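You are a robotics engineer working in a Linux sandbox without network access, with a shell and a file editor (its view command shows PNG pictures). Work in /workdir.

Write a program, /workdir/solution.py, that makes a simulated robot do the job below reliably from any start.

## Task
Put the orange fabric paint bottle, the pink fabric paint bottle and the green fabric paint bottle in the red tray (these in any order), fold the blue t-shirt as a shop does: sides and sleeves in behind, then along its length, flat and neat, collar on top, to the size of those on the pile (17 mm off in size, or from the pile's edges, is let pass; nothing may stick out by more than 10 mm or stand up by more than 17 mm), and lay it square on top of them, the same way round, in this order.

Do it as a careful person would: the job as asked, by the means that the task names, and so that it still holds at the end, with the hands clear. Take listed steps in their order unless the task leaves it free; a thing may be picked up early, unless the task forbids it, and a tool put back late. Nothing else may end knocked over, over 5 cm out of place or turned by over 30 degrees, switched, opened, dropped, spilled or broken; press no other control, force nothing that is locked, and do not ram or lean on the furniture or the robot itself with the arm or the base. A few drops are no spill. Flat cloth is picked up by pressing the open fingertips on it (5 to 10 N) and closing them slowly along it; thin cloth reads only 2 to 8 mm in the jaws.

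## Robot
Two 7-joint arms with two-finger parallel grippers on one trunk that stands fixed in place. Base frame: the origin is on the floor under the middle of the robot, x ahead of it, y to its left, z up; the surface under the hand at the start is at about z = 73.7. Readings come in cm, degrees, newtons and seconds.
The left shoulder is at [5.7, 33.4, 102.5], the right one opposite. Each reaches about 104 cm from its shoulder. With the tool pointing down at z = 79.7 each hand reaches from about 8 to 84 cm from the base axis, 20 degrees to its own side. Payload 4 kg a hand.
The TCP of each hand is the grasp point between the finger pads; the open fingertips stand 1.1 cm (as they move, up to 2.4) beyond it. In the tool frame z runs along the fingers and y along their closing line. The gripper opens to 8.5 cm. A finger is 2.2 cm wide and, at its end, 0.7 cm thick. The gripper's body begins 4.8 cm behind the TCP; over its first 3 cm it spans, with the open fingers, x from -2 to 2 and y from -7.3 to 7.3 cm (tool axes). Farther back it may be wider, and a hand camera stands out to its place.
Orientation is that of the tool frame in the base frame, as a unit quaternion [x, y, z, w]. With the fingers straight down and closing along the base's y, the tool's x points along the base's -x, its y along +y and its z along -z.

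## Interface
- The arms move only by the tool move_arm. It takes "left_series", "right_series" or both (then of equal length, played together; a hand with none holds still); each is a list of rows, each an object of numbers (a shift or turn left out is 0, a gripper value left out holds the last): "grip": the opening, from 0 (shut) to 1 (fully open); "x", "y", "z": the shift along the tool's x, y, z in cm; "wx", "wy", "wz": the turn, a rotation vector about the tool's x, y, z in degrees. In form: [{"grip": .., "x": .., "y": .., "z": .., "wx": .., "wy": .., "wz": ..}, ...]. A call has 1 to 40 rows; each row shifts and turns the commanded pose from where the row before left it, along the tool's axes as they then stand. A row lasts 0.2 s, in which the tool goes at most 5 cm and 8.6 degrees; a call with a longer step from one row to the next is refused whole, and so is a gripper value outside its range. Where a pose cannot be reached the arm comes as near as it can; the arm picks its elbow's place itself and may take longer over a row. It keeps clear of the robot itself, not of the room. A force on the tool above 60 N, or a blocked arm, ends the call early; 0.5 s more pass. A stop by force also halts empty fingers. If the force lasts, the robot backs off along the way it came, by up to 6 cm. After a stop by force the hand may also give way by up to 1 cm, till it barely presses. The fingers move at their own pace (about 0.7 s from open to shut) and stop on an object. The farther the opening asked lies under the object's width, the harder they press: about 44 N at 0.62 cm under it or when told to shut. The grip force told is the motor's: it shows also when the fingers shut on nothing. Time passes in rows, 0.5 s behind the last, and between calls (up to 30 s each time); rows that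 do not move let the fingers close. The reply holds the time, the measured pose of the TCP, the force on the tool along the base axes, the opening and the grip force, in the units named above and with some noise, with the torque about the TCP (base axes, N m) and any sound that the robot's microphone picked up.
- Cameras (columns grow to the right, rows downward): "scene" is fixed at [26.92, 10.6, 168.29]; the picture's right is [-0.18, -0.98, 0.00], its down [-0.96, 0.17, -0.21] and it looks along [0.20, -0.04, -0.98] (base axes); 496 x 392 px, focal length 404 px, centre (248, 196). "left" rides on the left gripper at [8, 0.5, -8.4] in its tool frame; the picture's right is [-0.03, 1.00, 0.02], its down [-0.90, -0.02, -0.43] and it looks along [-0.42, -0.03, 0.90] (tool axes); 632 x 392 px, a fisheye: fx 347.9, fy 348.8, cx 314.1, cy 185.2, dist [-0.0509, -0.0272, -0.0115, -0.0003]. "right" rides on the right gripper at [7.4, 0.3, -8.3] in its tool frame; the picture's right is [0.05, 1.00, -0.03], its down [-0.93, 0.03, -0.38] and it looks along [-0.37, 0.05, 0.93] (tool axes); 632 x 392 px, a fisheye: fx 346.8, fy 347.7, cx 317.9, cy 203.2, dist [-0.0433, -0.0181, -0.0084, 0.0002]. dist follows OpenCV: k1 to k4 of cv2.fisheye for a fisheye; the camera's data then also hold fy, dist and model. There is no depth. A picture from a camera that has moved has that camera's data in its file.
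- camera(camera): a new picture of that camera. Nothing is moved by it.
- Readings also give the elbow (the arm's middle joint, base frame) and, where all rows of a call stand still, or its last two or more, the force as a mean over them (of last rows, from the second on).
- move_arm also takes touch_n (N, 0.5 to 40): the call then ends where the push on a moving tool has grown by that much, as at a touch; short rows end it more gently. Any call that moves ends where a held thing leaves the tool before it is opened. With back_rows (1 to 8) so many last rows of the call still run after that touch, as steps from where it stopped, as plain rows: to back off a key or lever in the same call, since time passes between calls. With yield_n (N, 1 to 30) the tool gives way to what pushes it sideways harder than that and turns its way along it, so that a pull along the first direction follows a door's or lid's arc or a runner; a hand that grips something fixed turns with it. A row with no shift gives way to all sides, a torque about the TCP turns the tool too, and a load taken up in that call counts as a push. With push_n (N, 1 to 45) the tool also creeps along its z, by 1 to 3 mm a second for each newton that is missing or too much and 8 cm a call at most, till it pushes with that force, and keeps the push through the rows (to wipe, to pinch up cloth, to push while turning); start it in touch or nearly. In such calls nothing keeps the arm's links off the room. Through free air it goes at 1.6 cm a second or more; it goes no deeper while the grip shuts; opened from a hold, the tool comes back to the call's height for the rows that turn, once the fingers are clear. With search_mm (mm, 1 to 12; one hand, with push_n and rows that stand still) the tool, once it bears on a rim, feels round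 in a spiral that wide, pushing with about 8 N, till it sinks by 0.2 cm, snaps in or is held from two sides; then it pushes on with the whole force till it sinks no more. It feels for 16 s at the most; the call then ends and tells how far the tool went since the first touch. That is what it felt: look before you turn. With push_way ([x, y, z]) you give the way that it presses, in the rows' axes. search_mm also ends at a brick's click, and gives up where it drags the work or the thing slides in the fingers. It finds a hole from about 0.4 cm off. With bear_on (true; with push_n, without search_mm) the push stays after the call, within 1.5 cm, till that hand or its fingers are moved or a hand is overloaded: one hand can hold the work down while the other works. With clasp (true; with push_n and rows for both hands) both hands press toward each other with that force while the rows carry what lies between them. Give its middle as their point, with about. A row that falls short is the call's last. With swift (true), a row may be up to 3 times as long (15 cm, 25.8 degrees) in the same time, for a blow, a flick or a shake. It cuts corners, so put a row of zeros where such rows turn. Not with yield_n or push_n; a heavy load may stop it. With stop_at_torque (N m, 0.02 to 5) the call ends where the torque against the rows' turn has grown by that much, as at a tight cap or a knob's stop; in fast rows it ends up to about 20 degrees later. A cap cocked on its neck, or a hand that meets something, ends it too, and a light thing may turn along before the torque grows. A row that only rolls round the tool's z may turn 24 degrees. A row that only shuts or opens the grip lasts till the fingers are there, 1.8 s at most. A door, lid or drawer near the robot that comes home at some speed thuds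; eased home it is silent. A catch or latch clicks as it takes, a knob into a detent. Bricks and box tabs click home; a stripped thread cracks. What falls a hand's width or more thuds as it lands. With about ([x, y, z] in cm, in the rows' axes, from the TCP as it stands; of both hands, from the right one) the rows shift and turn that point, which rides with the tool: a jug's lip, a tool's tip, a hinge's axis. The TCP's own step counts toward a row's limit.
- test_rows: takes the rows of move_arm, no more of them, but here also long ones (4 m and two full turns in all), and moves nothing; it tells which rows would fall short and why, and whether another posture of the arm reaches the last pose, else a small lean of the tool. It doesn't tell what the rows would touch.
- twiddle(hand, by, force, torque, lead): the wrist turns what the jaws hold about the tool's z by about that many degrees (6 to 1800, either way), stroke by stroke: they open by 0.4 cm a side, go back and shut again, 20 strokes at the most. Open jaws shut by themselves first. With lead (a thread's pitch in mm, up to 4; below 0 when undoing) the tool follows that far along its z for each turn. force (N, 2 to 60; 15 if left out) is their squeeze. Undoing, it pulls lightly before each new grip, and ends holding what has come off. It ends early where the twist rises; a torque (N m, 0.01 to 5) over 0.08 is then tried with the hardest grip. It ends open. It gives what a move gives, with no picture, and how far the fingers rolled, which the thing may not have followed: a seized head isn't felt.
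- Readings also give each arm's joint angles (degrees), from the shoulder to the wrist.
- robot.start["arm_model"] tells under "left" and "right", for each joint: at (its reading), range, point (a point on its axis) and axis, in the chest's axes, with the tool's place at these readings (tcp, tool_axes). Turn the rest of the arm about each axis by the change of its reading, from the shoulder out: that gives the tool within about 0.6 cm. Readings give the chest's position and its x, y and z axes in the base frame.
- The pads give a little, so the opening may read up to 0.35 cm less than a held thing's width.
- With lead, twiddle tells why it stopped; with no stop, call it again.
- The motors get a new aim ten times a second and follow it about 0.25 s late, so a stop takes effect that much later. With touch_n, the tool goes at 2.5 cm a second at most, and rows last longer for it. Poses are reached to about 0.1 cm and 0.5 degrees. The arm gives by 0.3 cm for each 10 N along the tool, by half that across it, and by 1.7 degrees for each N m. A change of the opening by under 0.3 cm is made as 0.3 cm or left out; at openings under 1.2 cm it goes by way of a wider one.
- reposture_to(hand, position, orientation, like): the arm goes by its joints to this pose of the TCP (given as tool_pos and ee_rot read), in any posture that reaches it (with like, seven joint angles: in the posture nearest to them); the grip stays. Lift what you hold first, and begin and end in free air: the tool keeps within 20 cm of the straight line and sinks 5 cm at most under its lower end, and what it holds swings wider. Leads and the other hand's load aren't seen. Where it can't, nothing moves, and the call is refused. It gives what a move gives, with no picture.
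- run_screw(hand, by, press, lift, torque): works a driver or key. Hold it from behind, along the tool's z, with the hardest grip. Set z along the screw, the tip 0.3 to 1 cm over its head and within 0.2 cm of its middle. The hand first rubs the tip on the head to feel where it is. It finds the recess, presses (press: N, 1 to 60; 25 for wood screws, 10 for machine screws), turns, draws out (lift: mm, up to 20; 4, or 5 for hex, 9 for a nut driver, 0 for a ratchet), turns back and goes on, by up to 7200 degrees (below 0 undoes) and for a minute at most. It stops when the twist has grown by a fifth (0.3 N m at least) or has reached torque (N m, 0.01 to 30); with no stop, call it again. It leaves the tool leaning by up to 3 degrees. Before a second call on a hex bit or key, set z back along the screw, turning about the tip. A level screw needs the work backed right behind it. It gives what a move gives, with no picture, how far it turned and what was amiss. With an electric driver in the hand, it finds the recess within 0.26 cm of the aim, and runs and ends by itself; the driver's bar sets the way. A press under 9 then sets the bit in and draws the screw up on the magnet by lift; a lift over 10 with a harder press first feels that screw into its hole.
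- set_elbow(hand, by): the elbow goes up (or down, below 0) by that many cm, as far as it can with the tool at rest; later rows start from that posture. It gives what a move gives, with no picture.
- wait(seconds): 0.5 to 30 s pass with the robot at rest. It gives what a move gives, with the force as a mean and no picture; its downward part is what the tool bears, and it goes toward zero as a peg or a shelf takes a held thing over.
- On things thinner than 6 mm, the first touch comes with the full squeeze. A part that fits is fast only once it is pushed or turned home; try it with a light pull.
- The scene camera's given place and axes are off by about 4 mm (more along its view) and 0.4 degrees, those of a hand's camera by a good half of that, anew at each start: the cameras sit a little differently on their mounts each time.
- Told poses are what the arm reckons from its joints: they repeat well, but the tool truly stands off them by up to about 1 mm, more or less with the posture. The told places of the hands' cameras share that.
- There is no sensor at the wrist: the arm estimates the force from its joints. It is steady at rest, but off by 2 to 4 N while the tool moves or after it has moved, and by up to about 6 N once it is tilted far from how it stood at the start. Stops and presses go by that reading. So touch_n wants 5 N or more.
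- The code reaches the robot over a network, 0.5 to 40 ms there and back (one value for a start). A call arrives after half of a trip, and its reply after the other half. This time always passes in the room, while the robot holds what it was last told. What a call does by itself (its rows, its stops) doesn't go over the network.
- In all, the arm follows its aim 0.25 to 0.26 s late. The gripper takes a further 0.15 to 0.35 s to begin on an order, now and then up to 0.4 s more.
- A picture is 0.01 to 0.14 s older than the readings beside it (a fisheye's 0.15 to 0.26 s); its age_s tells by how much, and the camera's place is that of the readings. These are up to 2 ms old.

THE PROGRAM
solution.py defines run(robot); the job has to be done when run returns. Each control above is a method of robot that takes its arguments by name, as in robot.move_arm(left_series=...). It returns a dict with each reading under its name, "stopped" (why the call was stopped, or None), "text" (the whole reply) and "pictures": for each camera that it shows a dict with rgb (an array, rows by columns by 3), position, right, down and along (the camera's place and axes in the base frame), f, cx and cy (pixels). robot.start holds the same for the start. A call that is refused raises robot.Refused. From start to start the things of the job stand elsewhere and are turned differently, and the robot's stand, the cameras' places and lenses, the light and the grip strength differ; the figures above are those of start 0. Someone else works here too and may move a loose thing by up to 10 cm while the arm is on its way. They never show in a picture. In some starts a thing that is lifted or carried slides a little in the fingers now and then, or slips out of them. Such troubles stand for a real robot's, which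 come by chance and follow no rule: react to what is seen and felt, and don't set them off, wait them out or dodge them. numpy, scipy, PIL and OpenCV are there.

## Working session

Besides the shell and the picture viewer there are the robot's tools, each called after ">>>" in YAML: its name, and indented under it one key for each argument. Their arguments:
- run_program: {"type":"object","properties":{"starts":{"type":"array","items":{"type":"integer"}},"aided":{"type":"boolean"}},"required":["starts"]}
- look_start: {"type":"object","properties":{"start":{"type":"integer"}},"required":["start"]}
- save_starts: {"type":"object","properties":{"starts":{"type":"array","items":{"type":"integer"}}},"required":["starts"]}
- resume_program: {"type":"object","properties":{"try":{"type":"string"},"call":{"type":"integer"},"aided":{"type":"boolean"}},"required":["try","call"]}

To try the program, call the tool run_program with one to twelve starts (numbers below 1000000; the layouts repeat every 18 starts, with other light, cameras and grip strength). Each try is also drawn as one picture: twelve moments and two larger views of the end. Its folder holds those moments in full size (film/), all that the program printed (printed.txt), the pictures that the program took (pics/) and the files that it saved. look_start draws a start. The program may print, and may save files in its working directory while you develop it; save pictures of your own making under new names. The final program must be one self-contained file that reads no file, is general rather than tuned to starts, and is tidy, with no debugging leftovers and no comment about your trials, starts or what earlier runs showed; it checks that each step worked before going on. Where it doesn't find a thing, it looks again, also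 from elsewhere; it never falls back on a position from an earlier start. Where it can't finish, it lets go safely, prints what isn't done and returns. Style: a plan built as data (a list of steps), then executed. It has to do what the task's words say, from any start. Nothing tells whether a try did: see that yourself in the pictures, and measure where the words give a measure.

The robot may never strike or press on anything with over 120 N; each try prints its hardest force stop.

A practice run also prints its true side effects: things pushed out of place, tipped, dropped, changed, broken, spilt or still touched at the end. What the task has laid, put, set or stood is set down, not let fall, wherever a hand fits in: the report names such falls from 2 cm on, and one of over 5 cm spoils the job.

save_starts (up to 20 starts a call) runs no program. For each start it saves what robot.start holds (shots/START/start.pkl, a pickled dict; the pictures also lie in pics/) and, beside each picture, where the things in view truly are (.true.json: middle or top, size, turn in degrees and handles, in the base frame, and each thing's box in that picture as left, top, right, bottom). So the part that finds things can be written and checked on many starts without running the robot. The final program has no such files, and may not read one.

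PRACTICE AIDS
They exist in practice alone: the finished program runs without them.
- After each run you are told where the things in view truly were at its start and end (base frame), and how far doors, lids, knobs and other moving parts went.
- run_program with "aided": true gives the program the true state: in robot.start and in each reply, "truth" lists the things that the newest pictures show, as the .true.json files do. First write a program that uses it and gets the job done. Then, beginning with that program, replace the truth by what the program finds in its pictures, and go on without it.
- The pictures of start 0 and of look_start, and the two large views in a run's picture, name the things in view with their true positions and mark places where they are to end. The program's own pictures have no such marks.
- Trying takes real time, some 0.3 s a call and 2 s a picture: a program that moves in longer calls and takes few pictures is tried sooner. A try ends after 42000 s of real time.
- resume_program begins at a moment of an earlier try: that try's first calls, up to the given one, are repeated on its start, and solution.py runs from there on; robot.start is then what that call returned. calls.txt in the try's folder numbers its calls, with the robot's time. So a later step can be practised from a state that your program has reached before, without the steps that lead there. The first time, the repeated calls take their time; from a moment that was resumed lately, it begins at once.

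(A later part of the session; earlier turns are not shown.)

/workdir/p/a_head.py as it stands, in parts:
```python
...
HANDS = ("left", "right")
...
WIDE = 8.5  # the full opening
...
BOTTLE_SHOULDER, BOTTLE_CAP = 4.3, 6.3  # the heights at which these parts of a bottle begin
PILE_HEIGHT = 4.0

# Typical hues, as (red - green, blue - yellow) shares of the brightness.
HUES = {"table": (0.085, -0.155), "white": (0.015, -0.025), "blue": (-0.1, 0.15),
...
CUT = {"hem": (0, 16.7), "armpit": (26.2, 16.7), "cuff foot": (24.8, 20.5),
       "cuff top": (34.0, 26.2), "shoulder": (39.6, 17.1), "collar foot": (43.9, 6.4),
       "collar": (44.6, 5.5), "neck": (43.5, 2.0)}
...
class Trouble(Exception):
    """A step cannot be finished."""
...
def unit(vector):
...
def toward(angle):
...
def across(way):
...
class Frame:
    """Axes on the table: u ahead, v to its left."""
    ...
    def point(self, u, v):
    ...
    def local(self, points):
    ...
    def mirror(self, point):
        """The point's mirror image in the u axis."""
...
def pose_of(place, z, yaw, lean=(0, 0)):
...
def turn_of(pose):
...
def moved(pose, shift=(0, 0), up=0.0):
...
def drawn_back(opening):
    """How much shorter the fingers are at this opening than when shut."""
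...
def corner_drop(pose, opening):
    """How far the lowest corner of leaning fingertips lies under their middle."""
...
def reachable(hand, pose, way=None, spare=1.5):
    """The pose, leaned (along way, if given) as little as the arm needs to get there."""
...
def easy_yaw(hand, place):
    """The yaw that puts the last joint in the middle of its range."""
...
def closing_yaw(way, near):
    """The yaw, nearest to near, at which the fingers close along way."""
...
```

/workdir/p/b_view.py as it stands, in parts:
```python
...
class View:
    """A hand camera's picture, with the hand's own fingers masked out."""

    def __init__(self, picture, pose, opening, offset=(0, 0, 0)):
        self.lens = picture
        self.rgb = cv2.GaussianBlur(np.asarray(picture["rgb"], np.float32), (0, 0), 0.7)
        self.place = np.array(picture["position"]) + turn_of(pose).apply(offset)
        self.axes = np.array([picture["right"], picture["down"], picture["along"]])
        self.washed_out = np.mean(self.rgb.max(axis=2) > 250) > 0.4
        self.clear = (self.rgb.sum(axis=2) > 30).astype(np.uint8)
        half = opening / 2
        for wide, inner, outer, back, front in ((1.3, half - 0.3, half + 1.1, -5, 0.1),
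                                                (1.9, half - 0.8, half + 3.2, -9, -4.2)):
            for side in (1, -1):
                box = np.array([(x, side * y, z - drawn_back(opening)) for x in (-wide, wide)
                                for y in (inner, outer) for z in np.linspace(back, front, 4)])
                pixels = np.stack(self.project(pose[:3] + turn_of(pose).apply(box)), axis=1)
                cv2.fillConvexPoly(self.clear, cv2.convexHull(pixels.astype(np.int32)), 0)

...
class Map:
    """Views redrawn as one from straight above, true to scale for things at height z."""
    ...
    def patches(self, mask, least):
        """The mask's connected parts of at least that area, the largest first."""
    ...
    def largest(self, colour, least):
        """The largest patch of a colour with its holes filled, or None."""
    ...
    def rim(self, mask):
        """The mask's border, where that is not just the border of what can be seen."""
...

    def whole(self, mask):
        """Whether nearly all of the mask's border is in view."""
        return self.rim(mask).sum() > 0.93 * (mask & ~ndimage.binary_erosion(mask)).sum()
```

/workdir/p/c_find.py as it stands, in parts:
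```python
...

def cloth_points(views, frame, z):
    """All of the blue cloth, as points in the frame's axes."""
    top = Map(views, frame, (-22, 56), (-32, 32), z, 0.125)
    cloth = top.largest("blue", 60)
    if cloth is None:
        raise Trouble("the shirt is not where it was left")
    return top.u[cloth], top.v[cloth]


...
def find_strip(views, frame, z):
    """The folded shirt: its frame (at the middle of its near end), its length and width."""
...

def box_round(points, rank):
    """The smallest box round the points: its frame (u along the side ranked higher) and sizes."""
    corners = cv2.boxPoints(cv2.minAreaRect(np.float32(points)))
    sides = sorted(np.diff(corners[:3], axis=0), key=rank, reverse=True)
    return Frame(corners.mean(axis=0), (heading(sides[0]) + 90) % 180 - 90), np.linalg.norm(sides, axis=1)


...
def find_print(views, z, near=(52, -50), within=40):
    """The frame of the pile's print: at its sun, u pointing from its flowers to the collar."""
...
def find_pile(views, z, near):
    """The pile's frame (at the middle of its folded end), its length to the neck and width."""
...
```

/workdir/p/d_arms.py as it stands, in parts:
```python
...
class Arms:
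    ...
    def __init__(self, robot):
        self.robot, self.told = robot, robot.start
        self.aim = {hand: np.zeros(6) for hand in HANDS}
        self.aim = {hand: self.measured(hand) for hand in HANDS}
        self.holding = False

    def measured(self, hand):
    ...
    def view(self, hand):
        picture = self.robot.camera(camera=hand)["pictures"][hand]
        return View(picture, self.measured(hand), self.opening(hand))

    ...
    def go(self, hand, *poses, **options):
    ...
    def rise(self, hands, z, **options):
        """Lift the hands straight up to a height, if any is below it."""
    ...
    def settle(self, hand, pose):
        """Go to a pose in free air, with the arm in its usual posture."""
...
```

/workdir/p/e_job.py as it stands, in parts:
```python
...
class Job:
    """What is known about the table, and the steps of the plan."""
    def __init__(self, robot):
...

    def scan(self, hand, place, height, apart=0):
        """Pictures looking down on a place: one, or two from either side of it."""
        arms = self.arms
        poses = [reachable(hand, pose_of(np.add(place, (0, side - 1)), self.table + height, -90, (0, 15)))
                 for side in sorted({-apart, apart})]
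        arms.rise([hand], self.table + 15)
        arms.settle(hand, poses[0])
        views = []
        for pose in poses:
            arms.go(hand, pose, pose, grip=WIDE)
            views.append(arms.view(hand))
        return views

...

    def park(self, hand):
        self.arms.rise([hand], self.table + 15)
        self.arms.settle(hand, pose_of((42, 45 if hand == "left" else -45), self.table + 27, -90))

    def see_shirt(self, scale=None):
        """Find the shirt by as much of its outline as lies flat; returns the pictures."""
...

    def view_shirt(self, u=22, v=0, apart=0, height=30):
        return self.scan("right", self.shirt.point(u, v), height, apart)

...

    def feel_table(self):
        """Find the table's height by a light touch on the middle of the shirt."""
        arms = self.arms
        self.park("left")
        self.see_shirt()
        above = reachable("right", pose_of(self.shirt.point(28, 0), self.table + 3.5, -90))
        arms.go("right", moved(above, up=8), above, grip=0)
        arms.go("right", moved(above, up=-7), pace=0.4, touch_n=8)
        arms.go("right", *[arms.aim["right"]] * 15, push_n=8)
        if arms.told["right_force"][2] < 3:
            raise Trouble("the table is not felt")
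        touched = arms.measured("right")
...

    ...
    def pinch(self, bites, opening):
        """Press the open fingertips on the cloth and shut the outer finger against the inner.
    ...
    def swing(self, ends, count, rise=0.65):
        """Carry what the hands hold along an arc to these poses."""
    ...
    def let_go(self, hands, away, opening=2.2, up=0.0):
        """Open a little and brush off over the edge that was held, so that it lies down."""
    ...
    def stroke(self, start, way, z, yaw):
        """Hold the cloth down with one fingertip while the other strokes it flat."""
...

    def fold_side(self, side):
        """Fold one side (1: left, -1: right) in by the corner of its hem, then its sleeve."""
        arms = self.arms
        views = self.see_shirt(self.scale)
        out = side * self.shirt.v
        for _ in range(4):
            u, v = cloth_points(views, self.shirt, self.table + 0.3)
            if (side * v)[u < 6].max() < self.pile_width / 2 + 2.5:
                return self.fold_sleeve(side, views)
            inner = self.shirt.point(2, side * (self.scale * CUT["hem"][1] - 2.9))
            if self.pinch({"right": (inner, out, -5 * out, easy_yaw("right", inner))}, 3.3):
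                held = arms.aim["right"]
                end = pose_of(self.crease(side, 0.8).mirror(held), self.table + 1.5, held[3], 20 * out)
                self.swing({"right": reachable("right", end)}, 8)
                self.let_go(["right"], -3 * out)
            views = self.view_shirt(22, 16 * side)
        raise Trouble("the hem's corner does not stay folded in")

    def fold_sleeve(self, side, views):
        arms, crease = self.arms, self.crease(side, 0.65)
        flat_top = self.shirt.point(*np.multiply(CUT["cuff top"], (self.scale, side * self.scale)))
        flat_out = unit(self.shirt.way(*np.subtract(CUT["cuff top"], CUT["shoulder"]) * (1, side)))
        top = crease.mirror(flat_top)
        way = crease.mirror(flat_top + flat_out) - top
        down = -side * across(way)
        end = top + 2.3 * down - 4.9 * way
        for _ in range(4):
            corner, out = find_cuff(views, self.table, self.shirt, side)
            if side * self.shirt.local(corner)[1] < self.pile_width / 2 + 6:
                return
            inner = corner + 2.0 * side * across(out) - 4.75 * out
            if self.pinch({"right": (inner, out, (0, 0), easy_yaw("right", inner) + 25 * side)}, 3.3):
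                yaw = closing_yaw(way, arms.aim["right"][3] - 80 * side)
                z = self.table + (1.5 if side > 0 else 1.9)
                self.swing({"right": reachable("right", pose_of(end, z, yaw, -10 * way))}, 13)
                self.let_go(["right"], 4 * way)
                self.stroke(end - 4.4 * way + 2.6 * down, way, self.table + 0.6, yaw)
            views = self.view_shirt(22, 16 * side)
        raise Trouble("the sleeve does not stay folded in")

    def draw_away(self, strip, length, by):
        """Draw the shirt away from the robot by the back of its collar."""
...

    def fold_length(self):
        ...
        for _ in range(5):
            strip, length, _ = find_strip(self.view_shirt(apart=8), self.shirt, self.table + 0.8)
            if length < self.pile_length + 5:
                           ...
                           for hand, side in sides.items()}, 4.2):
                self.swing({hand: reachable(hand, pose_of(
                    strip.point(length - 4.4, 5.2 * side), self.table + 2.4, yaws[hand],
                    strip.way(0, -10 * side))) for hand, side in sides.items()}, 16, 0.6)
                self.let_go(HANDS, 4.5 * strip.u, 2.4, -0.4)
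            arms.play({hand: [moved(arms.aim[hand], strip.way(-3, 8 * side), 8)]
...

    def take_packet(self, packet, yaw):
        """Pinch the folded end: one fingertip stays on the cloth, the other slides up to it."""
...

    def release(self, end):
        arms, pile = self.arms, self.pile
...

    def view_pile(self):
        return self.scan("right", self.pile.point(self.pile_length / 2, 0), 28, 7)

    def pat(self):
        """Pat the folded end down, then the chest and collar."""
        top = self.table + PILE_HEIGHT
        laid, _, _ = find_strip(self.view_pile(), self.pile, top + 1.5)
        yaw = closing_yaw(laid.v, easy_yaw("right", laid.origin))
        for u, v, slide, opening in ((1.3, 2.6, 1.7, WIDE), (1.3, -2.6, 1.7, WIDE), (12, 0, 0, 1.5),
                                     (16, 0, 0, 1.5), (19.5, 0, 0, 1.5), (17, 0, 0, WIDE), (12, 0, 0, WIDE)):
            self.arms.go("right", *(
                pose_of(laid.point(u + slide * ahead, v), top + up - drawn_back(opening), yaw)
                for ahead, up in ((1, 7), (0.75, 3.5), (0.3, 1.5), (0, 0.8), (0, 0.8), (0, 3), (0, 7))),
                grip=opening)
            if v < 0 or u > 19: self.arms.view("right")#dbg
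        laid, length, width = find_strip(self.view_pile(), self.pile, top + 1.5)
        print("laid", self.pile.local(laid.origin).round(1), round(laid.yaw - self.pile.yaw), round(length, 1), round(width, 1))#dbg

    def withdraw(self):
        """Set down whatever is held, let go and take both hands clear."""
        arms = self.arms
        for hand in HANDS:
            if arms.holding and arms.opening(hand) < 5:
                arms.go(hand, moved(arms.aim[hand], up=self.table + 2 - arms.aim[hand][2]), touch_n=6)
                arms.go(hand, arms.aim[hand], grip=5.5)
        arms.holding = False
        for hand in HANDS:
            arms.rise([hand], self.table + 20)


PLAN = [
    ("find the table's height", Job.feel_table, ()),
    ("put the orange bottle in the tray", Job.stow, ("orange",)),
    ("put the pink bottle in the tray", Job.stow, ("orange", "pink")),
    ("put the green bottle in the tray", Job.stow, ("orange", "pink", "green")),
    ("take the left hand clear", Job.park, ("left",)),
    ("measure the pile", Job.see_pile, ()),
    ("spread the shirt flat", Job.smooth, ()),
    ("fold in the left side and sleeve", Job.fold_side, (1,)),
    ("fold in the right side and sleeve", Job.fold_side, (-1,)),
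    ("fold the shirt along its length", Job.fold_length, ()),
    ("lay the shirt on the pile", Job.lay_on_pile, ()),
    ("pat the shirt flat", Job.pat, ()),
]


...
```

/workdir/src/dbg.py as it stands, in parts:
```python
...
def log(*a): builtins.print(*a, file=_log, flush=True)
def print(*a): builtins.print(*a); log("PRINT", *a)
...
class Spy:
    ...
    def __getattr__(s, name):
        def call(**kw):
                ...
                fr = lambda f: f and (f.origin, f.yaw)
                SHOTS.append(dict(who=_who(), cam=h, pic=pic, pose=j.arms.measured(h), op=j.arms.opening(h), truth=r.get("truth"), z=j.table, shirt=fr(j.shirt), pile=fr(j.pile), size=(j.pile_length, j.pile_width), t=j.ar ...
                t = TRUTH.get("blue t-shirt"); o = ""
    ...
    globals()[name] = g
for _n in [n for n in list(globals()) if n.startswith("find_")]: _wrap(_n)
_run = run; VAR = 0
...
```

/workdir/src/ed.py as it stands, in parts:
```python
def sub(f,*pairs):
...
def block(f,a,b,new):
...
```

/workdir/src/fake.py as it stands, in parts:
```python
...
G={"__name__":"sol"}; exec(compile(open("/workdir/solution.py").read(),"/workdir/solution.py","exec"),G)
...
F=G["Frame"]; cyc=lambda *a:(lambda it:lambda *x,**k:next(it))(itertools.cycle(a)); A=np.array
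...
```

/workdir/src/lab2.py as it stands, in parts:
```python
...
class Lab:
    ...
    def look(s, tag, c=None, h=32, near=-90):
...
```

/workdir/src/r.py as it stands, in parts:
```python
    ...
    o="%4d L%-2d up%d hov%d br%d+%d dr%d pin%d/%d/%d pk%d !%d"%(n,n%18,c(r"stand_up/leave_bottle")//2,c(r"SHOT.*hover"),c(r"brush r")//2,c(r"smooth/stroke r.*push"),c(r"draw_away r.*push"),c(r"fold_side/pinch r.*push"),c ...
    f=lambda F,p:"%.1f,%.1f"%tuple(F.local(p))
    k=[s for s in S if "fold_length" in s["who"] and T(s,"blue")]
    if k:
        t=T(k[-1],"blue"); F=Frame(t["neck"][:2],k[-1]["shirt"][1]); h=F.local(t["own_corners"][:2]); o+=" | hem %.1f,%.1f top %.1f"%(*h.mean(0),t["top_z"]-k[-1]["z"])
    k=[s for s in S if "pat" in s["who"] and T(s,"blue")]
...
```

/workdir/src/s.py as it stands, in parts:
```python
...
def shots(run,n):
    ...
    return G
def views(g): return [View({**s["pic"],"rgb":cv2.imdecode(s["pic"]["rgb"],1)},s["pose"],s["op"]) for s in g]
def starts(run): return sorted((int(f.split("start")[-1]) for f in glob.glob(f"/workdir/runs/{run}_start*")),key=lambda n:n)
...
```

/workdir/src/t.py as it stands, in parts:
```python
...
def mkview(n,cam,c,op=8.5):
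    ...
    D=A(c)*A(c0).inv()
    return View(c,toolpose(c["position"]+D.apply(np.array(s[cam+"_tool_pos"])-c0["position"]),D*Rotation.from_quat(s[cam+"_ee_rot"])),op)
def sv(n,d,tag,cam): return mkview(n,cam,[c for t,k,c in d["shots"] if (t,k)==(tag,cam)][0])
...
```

View /workdir/v/a.png

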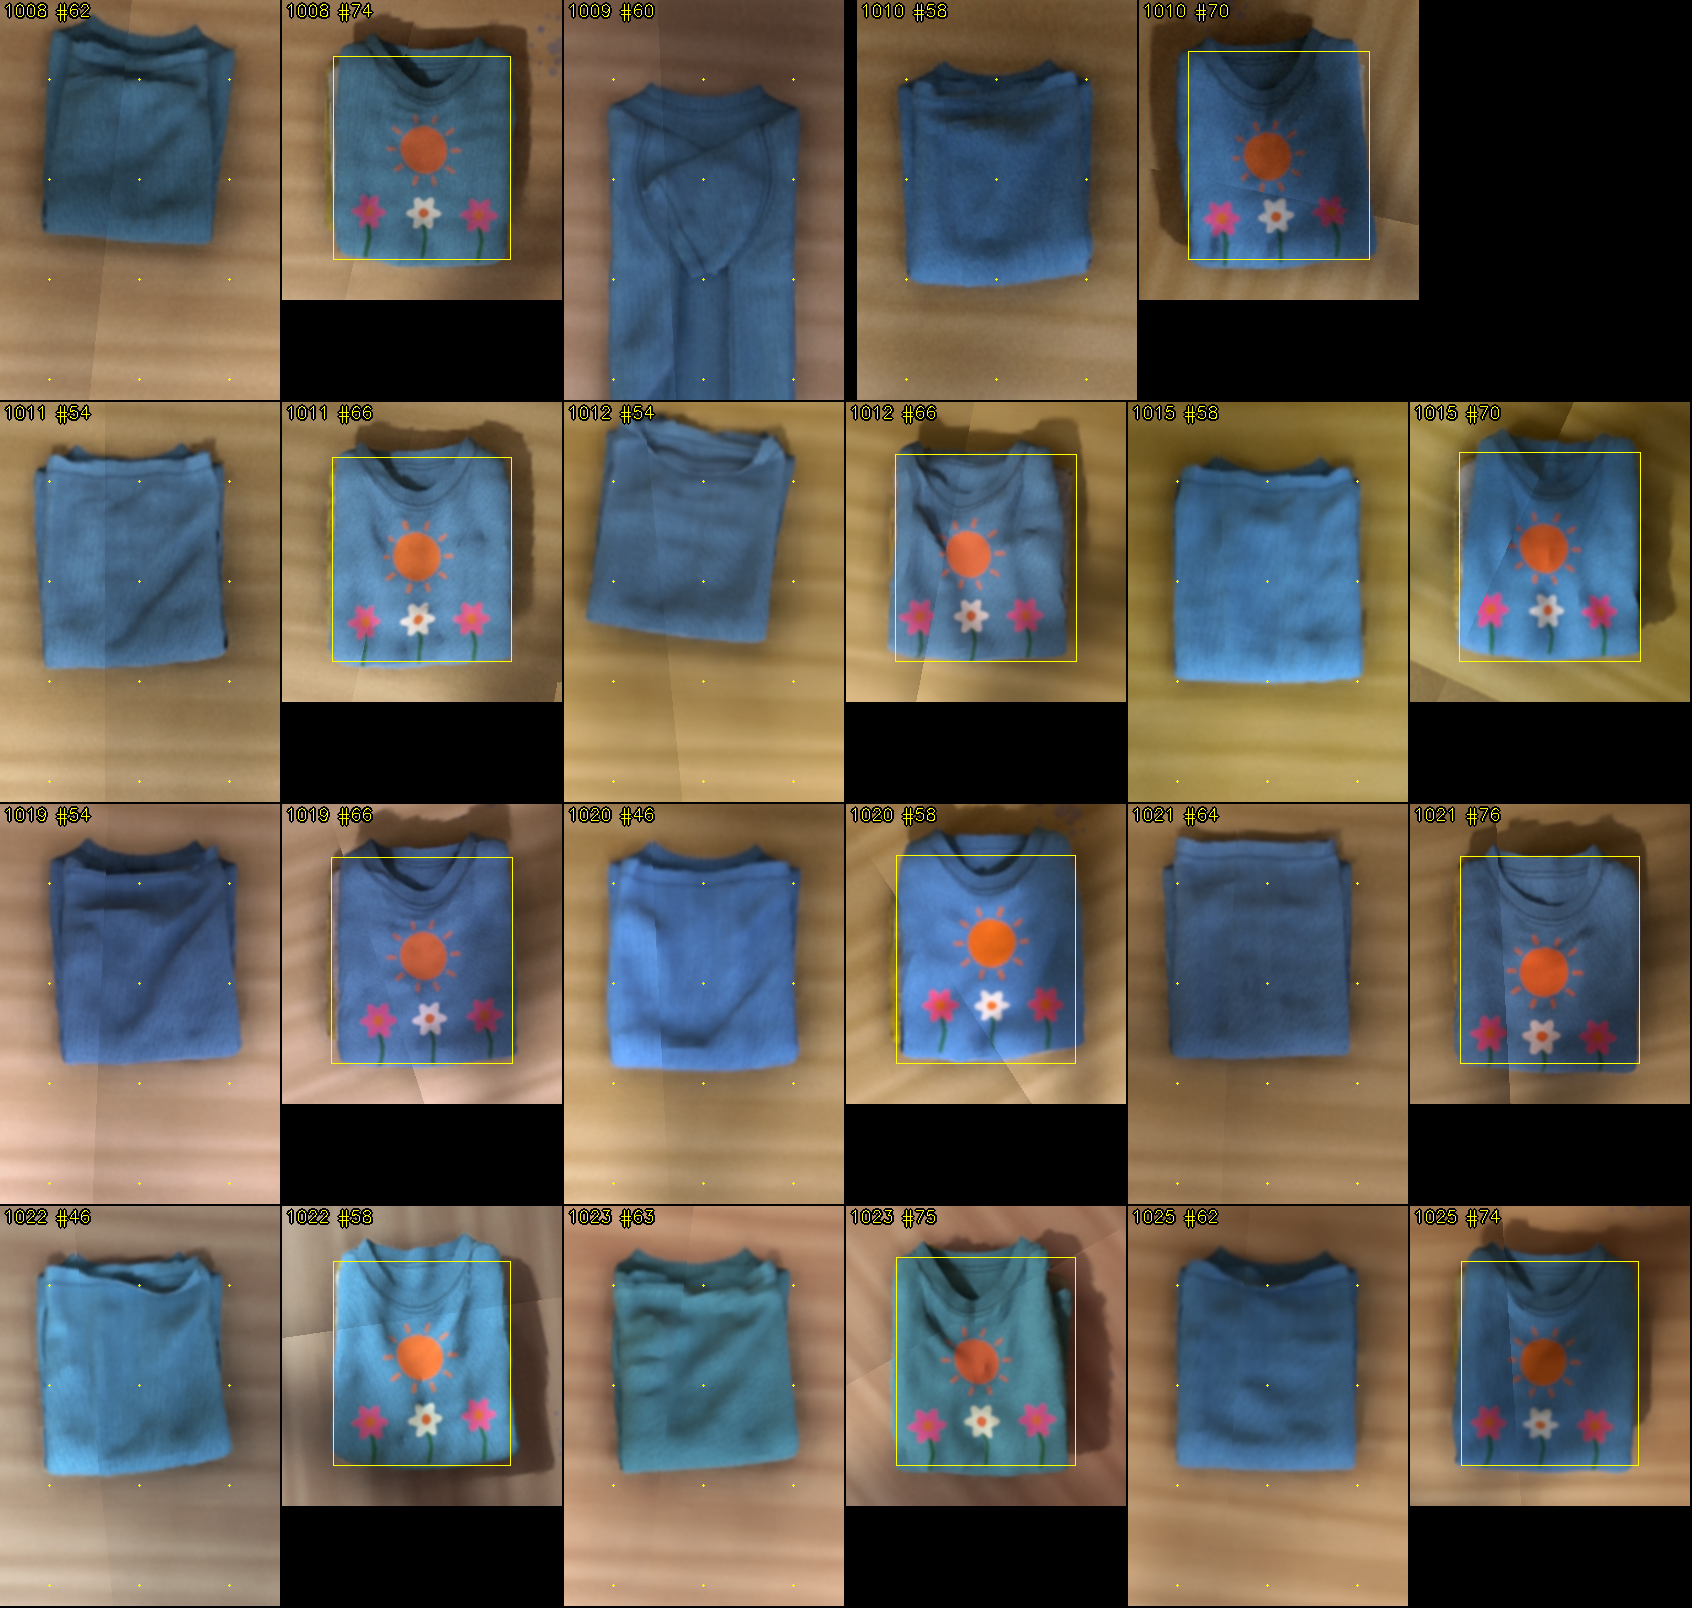

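```bash
cd /workdir && cp -r p p_020 && cat src/fake2.py && cd src && cat > /tmp/e1.py <<'EOF'
from ed import *
sub("b_view.py", '''
    def whole(self, mask):
        """Whether nearly all of the mask's border is in view."""
        return self.rim(mask).sum() > 0.93 * (mask & ~ndimage.binary_erosion(mask)).sum()
''', '')
block("c_find.py","def cloth_points","def box_round",'''def find_cloth(views, frame, z):
    """The places that the blue cloth covers round about a shirt's frame, or None."""
    top = Map(views, frame, (-22, 56), (-32, 32), z, 0.125)
    cloth = top.largest("blue", 150)
    return None if cloth is None else top.places[cloth]


def cuff_of(cloth, shirt, side):
    """The top corner of a sleeve and the way in which the sleeve points."""
    u, v = (shirt.local(cloth) * (1, side)).T
    corner = np.argmax(v + 0.1 * u)
    outs = v[corner] - np.arange(1, 5.1, 0.5)
    slope = np.polyfit(outs, [u[abs(v - out) < 0.2].max() for out in outs], 1)[0]
    return cloth[corner], unit(shirt.way(np.clip(slope, -2.2, -0.3), side))


def strip_of(cloth, frame):
    """The folded shirt: its frame (at the middle of its near end), its length and width."""
    for _ in range(2):
        u, v = frame.local(cloth).T
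        cuts = np.linspace(u.min() + 3, u.max() - 4, 20)
        edges = np.array([np.percentile(v[abs(u - cut) < 0.3], [0, 100]) for cut in cuts])
        slope, shift = np.polyfit(cuts, edges.mean(axis=1), 1)
        spine = u[abs(v - shift - slope * u) < 1.2]
        frame = Frame(frame.point(spine.min(), shift + slope * spine.min()),
                      frame.yaw + np.degrees(np.arctan(slope)))
    return frame, np.ptp(spine), np.percentile(np.ptp(edges, axis=1), 80)


''')
sub("b_view.py","def __init__(self, picture, pose, opening, offset=(0, 0, 0)):","def __init__(self, picture, pose, opening, offset):")
sub("d_arms.py","        self.holding = False\n","        self.camera_offset = {hand: np.zeros(3) for hand in HANDS}\n        self.holding = False\n",
 "return View(picture, self.measured(hand), self.opening(hand))","return View(picture, self.measured(hand), self.opening(hand), self.camera_offset[hand])")
block("e_job.py","    def scan(self","    def park(",'''    def scan(self, hand, place, height, apart=0, yaw=-90):
        """Pictures looking down on a place: one, or two from either side of it."""
        arms, way = self.arms, -toward(yaw)
        poses = [reachable(hand, pose_of(place + (side - 1) * way, self.table + height, yaw, 15 * way))
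                 for side in sorted({-apart, apart})]
        arms.rise([hand], self.table + 15)
        arms.settle(hand, poses[0])
        views = []
        for pose in poses:
            arms.go(hand, pose, pose, grip=WIDE)
            views.append(arms.view(hand))
        return views

    def search(self, what, find, hand, place, height, apart=0, yaw=-90):
        """Look at a place, and if need be round about it, until find sees the thing."""
        for shift, up in (((0, 0), 0), ((5, -4), 6), ((0, 15), 6), ((0, -15), 6), ((-10, 4), 6)):
            views = self.scan(hand, np.add(place, shift), height + up, apart, yaw)
            found = find(views)
            if found is not None:
                return views, found
        raise Trouble(f"cannot see {what}")

''')
block("e_job.py","    def view_shirt(self","    def feel_table(",'''    def see_cloth(self, frame, middle, level, height=30, apart=8):
        """The places that the shirt covers, which lies about that level over the table."""
        return self.search("the blue shirt", lambda views: find_cloth(views, frame, self.table + level),
                           "right", frame.point(*middle), height, apart)[1]

    def see_pile(self):
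        z = self.table + PILE_HEIGHT
        if self.pile is None:
            middle = self.search("the pile", lambda views: find_print(views, z),
                                 "right", (50, -60), 36, 10)[1].origin
        else:
            middle = self.pile.point(self.pile_length / 2, 0)
        _, (self.pile, self.pile_length, self.pile_width) = self.search(
            "the pile", lambda views: find_pile(views, z, middle), "right", middle, 28, 4)

    def see_laid(self):
        """The frame, length and width of the shirt on the pile."""
        cloth = self.see_cloth(self.pile, (self.pile_length / 2, 0), PILE_HEIGHT + 1.5, 28, 7)
        return strip_of(cloth, self.pile)

    def calibrate(self):
        """Correct the right camera's place by seeing the pile's print with the hand turned round."""
        middle, z = self.pile.point(self.pile_length / 2, 0), self.table + PILE_HEIGHT
        suns, axes = [], []
        for yaw in (-90, -270):
            suns.append(self.search("the pile", lambda views: find_print(views, z, middle, 24),
                                    "right", middle, 28, yaw=yaw)[1].origin)
            axes.append(turn_of(self.arms.aim["right"]).as_matrix()[:2, :2])
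        offset = np.linalg.solve(axes[0] - axes[1], suns[1] - suns[0])
        log("OFFSET", offset.round(2))#dbg
        if np.linalg.norm(offset) < 1:
            self.arms.camera_offset["right"][:2] += offset

''')
block("e_job.py","    def fold_side(self","    def draw_away(",'''    def fold_side(self, side):
        """Fold one side (1: left, -1: right) in by the corner of its hem."""
        cloth = find_cloth(self.see_shirt(self.scale), self.shirt, self.table + 0.3)
        out = side * self.shirt.v
        for _ in range(4):
            u, v = self.shirt.local(cloth).T
            if not np.any((u < 6) & (side * v > self.pile_width / 2 + 2.5)):
                return
            inner = self.shirt.point(2, side * (self.scale * CUT["hem"][1] - 2.9))
            if self.pinch({"right": (inner, out, -5 * out, easy_yaw("right", inner))}, 3.3):
                held = self.arms.aim["right"]
                end = pose_of(self.crease(side, 0.8).mirror(held), self.table + 1.5, held[3], 20 * out)
                self.swing({"right": reachable("right", end)}, 8)
                self.let_go(["right"], -3 * out)
            cloth = self.see_cloth(self.shirt, (22, 16 * side), 0.3, apart=0)
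        raise Trouble("the hem's corner does not stay folded in")

    def fold_sleeve(self, side):
        """Fold a sleeve and its shoulder in by the cuff, and stroke the cuff flat."""
        crease = self.crease(side, 0.65)
        flat_top = self.shirt.point(*np.multiply(CUT["cuff top"], (self.scale, side * self.scale)))
        flat_out = unit(self.shirt.way(*np.subtract(CUT["cuff top"], CUT["shoulder"]) * (1, side)))
        top = crease.mirror(flat_top)
        way = crease.mirror(flat_top + flat_out) - top
        down = -side * across(way)
        end = top + 2.3 * down - 4.9 * way
        for _ in range(4):
            cloth = self.see_cloth(self.shirt, (22, 16 * side), 0.3, apart=0)
            corner, out = cuff_of(cloth, self.shirt, side)
            if side * self.shirt.local(corner)[1] < self.pile_width / 2 + 6:
                return
            inner = corner + 2.0 * side * across(out) - 4.75 * out
            if self.pinch({"right": (inner, out, (0, 0), easy_yaw("right", inner) + 25 * side)}, 3.3):
                yaw = closing_yaw(way, self.arms.aim["right"][3] - 80 * side)
                z = self.table + (1.5 if side > 0 else 1.9)
                self.swing({"right": reachable("right", pose_of(end, z, yaw, -10 * way))}, 13)
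                self.let_go(["right"], 4 * way)
                self.stroke(end - 4.4 * way + 2.6 * down, way, self.table + 0.6, yaw)
        raise Trouble("the sleeve does not stay folded in")

''')
sub("e_job.py","strip, length, _ = find_strip(self.view_shirt(apart=8), self.shirt, self.table + 0.8)","strip, length, _ = strip_of(self.see_cloth(self.shirt, (22, 0), 0.8), self.shirt)",
'''                self.swing({hand: reachable(hand, pose_of(
                    strip.point(length - 4.4, 5.2 * side), self.table + 2.4, yaws[hand],
                    strip.way(0, -10 * side))) for hand, side in sides.items()}, 16, 0.6)
''','''                ends = {hand: reachable(hand, pose_of(
                    strip.point(length - 4.1, 5.2 * side), self.table + 2.1, yaws[hand],
                    strip.way(0, -10 * side))) for hand, side in sides.items()}
                self.swing({hand: moved(end, up=corner_drop(end, 2.4)) for hand, end in ends.items()},
                           16, 0.6)
''')
block("e_job.py","    def take_packet(self","    def release(",'''    def take_packet(self, packet, yaw, floor, drop):
        """Pinch the folded end: one fingertip stays on the cloth, the other, lower by drop, slides up to it."""
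        arms, opening = self.arms, 8.0

        def closing(gap):
            tilt = min(7, np.degrees(np.arcsin(min(1, drop / gap))))
            z = floor + 0.8 + (0.5 - gap / 2) * np.sin(np.radians(tilt))
            return pose_of(packet.point(opening - 1.2 - gap / 2, 0), z, yaw, tilt * packet.u)

        arms.go("right", *(moved(closing(opening), up=up) for up in (14, 5, 2, 0.5, -drawn_back(opening))),
                grip=opening)
        gaps = np.maximum(opening - 0.5 * np.arange(18), 0)
        arms.go("right", *(moved(closing(max(0.9, gap)), 0.005 * (k + 1) * packet.u,
                                 -0.2 * drawn_back(opening) - 0.8 * drawn_back(gap))
                           for k, gap in enumerate(gaps)), grip=list(np.maximum(gaps - 0.5, 0)), push_n=7)
        arms.holding = arms.opening("right") > 0.5
        if not arms.holding:
            self.let_go(["right"], np.zeros(2), opening)
        return arms.holding

    def lay_on_pile(self):
        """Take the shirt from the table and turn it round, so that its front comes to lie on top."""
        self.see_pile()
        last_yaw = closing_yaw(self.pile.u, easy_yaw("right", self.pile.origin))
        for _ in range(3):
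            packet, _, _ = strip_of(self.see_cloth(self.shirt, (30, 0), 1.2, 24), self.shirt)
            easy = easy_yaw("right", packet.origin)
            yaw = easy + (last_yaw + packet.yaw - self.pile.yaw - easy) % 360 - 180
            if self.take_packet(packet, yaw, self.table, 0.85):
                return self.draw_out(packet, last_yaw)
        raise Trouble("the folded shirt cannot be picked up")

    def draw_out(self, packet, yaw):
        """Lift the held shirt till it hangs, and draw it over the pile from the collar's end."""
        arms, pile, top = self.arms, self.pile, self.table + PILE_HEIGHT
        held, span = arms.aim["right"], self.pile_length - 5.1
        lift = [pose_of(held[:2] + 10 * (1 - np.cos(turn)) * packet.u, held[2] + 17 * np.sin(turn), held[3],
                        held[4:] * np.cos(turn) ** 2) for turn in np.radians([8, 20, 35, 50, 70, 90])]
        lift.append(pose_of(lift[-1], top + span + 6, held[3]))
        foot = self.pile_length + 3.3
        path = [pose_of(pile.point(foot + 2.4, 0), top + span + 6, yaw),
                pose_of(pile.point(foot + 1.9, 0), top + span - 0.9, yaw)]
        for share in np.arange(1, 13) / 12:
            drawn = (span + 3) * (np.sin(share * np.pi / 2) + share) / 2
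            height = 1.5 + (span - 2.4) * (np.cos(share * np.pi / 2) + 1 - share) / 2
            path.append(pose_of(pile.point(foot - drawn, 0), top + height, yaw, 15 * share * pile.u))
        path = [reachable("right", pose, spare=0.5) for pose in path]
        if not (arms.go("right", *lift, path[0]) and arms.go("right", *path[1:], pace=3.5)):
            raise Trouble("the folded shirt slipped from the fingers")
        self.release(path[-1])

''')
block("e_job.py","    def view_pile(self","    def withdraw(",'''    def pat(self):
        """Pat the folded end down, then the chest and collar."""
        top = self.table + PILE_HEIGHT
        laid, _, _ = self.see_laid()
        yaw = closing_yaw(laid.v, easy_yaw("right", laid.origin))
        for u, v, slide, opening in ((1.3, 2.6, 1.7, WIDE), (1.3, -2.6, 1.7, WIDE), (12, 0, 0, 1.5),
                                     (16, 0, 0, 1.5), (19.5, 0, 0, 1.5), (17, 0, 0, WIDE), (12, 0, 0, WIDE)):
            self.arms.go("right", *(
                pose_of(laid.point(u + slide * ahead, v), top + up - drawn_back(opening), yaw)
                for ahead, up in ((1, 7), (0.75, 3.5), (0.3, 1.5), (0, 0.8), (0, 0.8), (0, 3), (0, 7))),
                grip=opening)

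    def square_up(self, tries=2):
        """Check the shirt against the pile's edges, and lay it anew if it is too far off."""
        laid, length, width = self.see_laid()
        ends = self.pile.local(laid.point([0, length], [0, 0])) - [(0, 0), (self.pile_length, 0)]
        off = max(abs(ends[:, 0]).max(), abs(ends[:, 1]).max() + abs(width - self.pile_width) / 2)
        print("laid", ends.round(1).tolist(), round(laid.yaw - self.pile.yaw), round(length, 1), round(width, 1), round(off, 1))#dbg
        if off < LET_PASS:
            return
        yaw = closing_yaw(self.pile.u, easy_yaw("right", self.pile.origin))
        if not (tries and self.take_packet(laid, closing_yaw(laid.u, yaw), self.table + PILE_HEIGHT, 0.4)):
            raise Trouble(f"the shirt lies {off:.1f} cm off the pile's edges")
        self.draw_out(laid, yaw)
        self.pat()
        self.square_up(tries - 1)

''')
sub("e_job.py",'''    ("spread the shirt flat", Job.smooth, ()),
    ("fold in the left side and sleeve", Job.fold_side, (1,)),
    ("fold in the right side and sleeve", Job.fold_side, (-1,)),
''','''    ("calibrate the right camera", Job.calibrate, ()),
    ("spread the shirt flat", Job.smooth, ()),
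    ("fold in the left side", Job.fold_side, (1,)),
    ("fold in the left sleeve", Job.fold_sleeve, (1,)),
    ("fold in the right side", Job.fold_side, (-1,)),
    ("fold in the right sleeve", Job.fold_sleeve, (-1,)),
''','''    ("pat the shirt flat", Job.pat, ()),
''','''    ("pat the shirt flat", Job.pat, ()),
    ("see that the shirt lies square on the pile", Job.square_up, ()),
''')
sub("a_head.py","PILE_HEIGHT = 4.0\n","PILE_HEIGHT = 4.0\nLET_PASS = 1.7  # how far the shirt's edges may be from the pile's\n")
EOF
PYTHONPATH=. python3 /tmp/e1.py
sed -i 's/for _n in \[n for n in list(globals()) if n.startswith("find_")\]/for _n in [n for n in list(globals()) if n.startswith("find_") and n != "find_cloth"] + ["strip_of", "cuff_of"]/; s/op=j.arms.opening(h), /op=j.arms.opening(h), off=j.arms.camera_offset[h].copy(), /' dbg.py
sed -i 's/,s\["pose"\],s\["op"\]) for s in g/,s["pose"],s["op"],s.get("off",(0,0,0))) for s in g/' s.py; sed -i 's/s\[cam+"_ee_rot"\])),op)/s[cam+"_ee_rot"])),op,(0,0,0))/' t.py; cat hm.py
```

```text
G["cloth_points"]=cyc((A([1.,1]),A([16.,-16])),(A([1.,1]),A([8.,-8])))
G["find_cuff"]=cyc((A([65.,10]),A([-.7,.7])),(A([65.,-6]),A([-.7,.7])),(A([65.,-38]),A([-.7,-.7])),(A([65.,-22]),A([-.7,-.7])))
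G["find_strip"]=cyc((F((35,-15),2),42.5,17.5),(F((56,-15),2),21.5,17.5),(F((56,-15),2),21.5,17.5),(F((40,-55),2),21.5,17.5),(F((40,-55),2),21.5,17.5))
G["find_fallen"]=(lambda it:lambda *a:next(it,None))(iter([F((40,5),-40)]*2+[F((52,35),95)]*2))
from s import *
def heights(V,F,us,vs,z0,hs,c=.125):
    C=[]
    for h in hs:
        M=[Map([v],F,us,vs,z0+h,c) for v in V]; g=[np.log(m.rgb.sum(2)+20) for m in M]
        g=[x-cv2.GaussianBlur(x,(0,0),5) for x in g]; B=lambda x:cv2.GaussianBlur(x,(0,0),6)
        g=[x/np.sqrt(cv2.GaussianBlur(x*x,(0,0),3)+2e-5) for x in g]
        C.append(B(g[0]*g[1])/np.sqrt(B(g[0]**2)*B(g[1]**2)+1e-9))
    C=np.array(C); return hs[C.argmax(0)],C.max(0)
if __name__=="__main__":
    ims=[]
    for n in sys.argv[2].split(","):
        g=[g for g in shots(sys.argv[1],n) if "pat" in g[0]["who"]][int(sys.argv[3])]; s=g[-1]; V=views(g)
        H,c=heights(V,Frame(*s["pile"]),(-4,26),(-13,13),s["z"]+4,np.arange(-4.2,4.5,.2))
        im=cv2.applyColorMap(np.uint8(np.clip(H/4,0,1)*255),cv2.COLORMAP_JET)[...,::-1].copy(); im[c<.35]=0
        ims.append(label(flip(im),"%s med %.1f"%(n,np.median(H[50:180,50:160]))))
    sheet(ims,6,"/workdir/v/b.png",1300)
```

```bash
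cd /workdir/src && cat > fake2.py <<'EOF'
S0=F((35,-15),2); wide=S0.point(A([1.,1]),A([16.,-16])); nar=S0.point(A([1.,1]),A([8.,-8]))
G["find_cloth"]=cyc(wide,nar,nar,nar)
G["cuff_of"]=cyc((A([65.,10]),A([-.7,.7])),(A([65.,-6]),A([-.7,.7])),(A([65.,-38]),A([-.7,-.7])),(A([65.,-22]),A([-.7,-.7])))
G["strip_of"]=cyc((F((28,-22),2),42.5,17.5),(F((35,-15),2),42.5,17.5),(F((56,-15),2),21.5,17.5),(F((56,-15),2),21.5,17.5),(F((40,-52),2),21.5,17.5),(F((40,-52),2),21.5,17.5),(F((40,-55),5),21.5,17.5),(F((40,-55),5),21.5,17.5))
G["find_fallen"]=(lambda it:lambda *a:next(it,None))(iter([F((40,5),-40)]*2+[F((52,35),95)]*2))
EOF
cat > x4.py <<'EOF'

LET_PASS = 0
PLAN[-1] = ("re-lay", Job.square_up, (1,))
EOF
sed -i 's/if "pat" in g\[0\]\["who"\]/if "see_laid" in g[0]["who"] or "view_pile" in g[0]["who"]/' hm.py
cat > e.py <<'EOF'
"""e.py RUN...: edges of the laid shirt in the pile frame (pictures) + truth, for each square_up look"""
from s import *
def T(s,name): return next((t for t in s["truth"] or [] if name in t["name"]),None)
for run in sys.argv[1:]:
  for n in starts(run):
    A=shots(run,n); w=None
    for g in A:
      s=g[-1]; w=T(s,"white") or w
      if not re.search("square_up/see_laid",g[0]["who"]): continue
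      V=views(g); F=Frame(*s["pile"]); L,W=s["size"]
      ms=[Map([v],F,(-6,30),(-16,16),s["z"]+5.2,0.1) for v in V]
      m=np.all([x.largest("blue",60)|~x.seen for x in ms],axis=0)&np.any([x.seen for x in ms],axis=0)
      m=ms[0].patches(m,60)[0]; u,v=ms[0].u[m],ms[0].v[m]; o=""; t=T(s,"blue"); f=lambda p:"%.1f,%.1f"%tuple(F.local(p))
      if t: o="| neck %s hem %s mid %s wh %s top %.1f"%(f(t["neck"]),f(np.mean(t["own_corners"][:2],0)),f(t["centre"]),f(w["centre"]),t["top_z"]-s["z"]-4)
      print(n,"%.1fx%.1f"%(np.ptp(u),np.ptp(v)),"out nose %+.1f col %+.1f r %+.1f l %+.1f"%(-0.7-u.min(),u.max()-21.6,-9.3-v.min(),v.max()-9.3),o)
EOF
cd .. && python3 src/mk.py x4 && python3 src/fake.py && tail -5 /tmp/f/log.txt | cut -c1-200
```

```text
laid [[0.3, 3.0], [1.1, 1.9]] -3 21.5 17.5 3.1
laid [[0.0, 0.0], [0.9, -0.0]] 0 21.5 17.5 0.9
Stopped: the shirt lies 0.9 cm off the pile's edges. Not done: re-lay
ok 335.9
 t 335.9 square_up/square_up/see_laid/see_cloth/search/scan r 5 [ 50.3 -48.1 101.8 -90.    0.   15. ] F [0, 0, 0] open 8.5 0 [-24  34 -64  85  31  80 138]
SHOT 70 square_up/square_up/see_laid/see_cloth/search/scan right 
PRINT laid [[0.0, 0.0], [0.9, -0.0]] 0 21.5 17.5 0.9
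PRINT Stopped: the shirt lies 0.9 cm off the pile's edges. Not done: re-lay
TABLE 73.85
```

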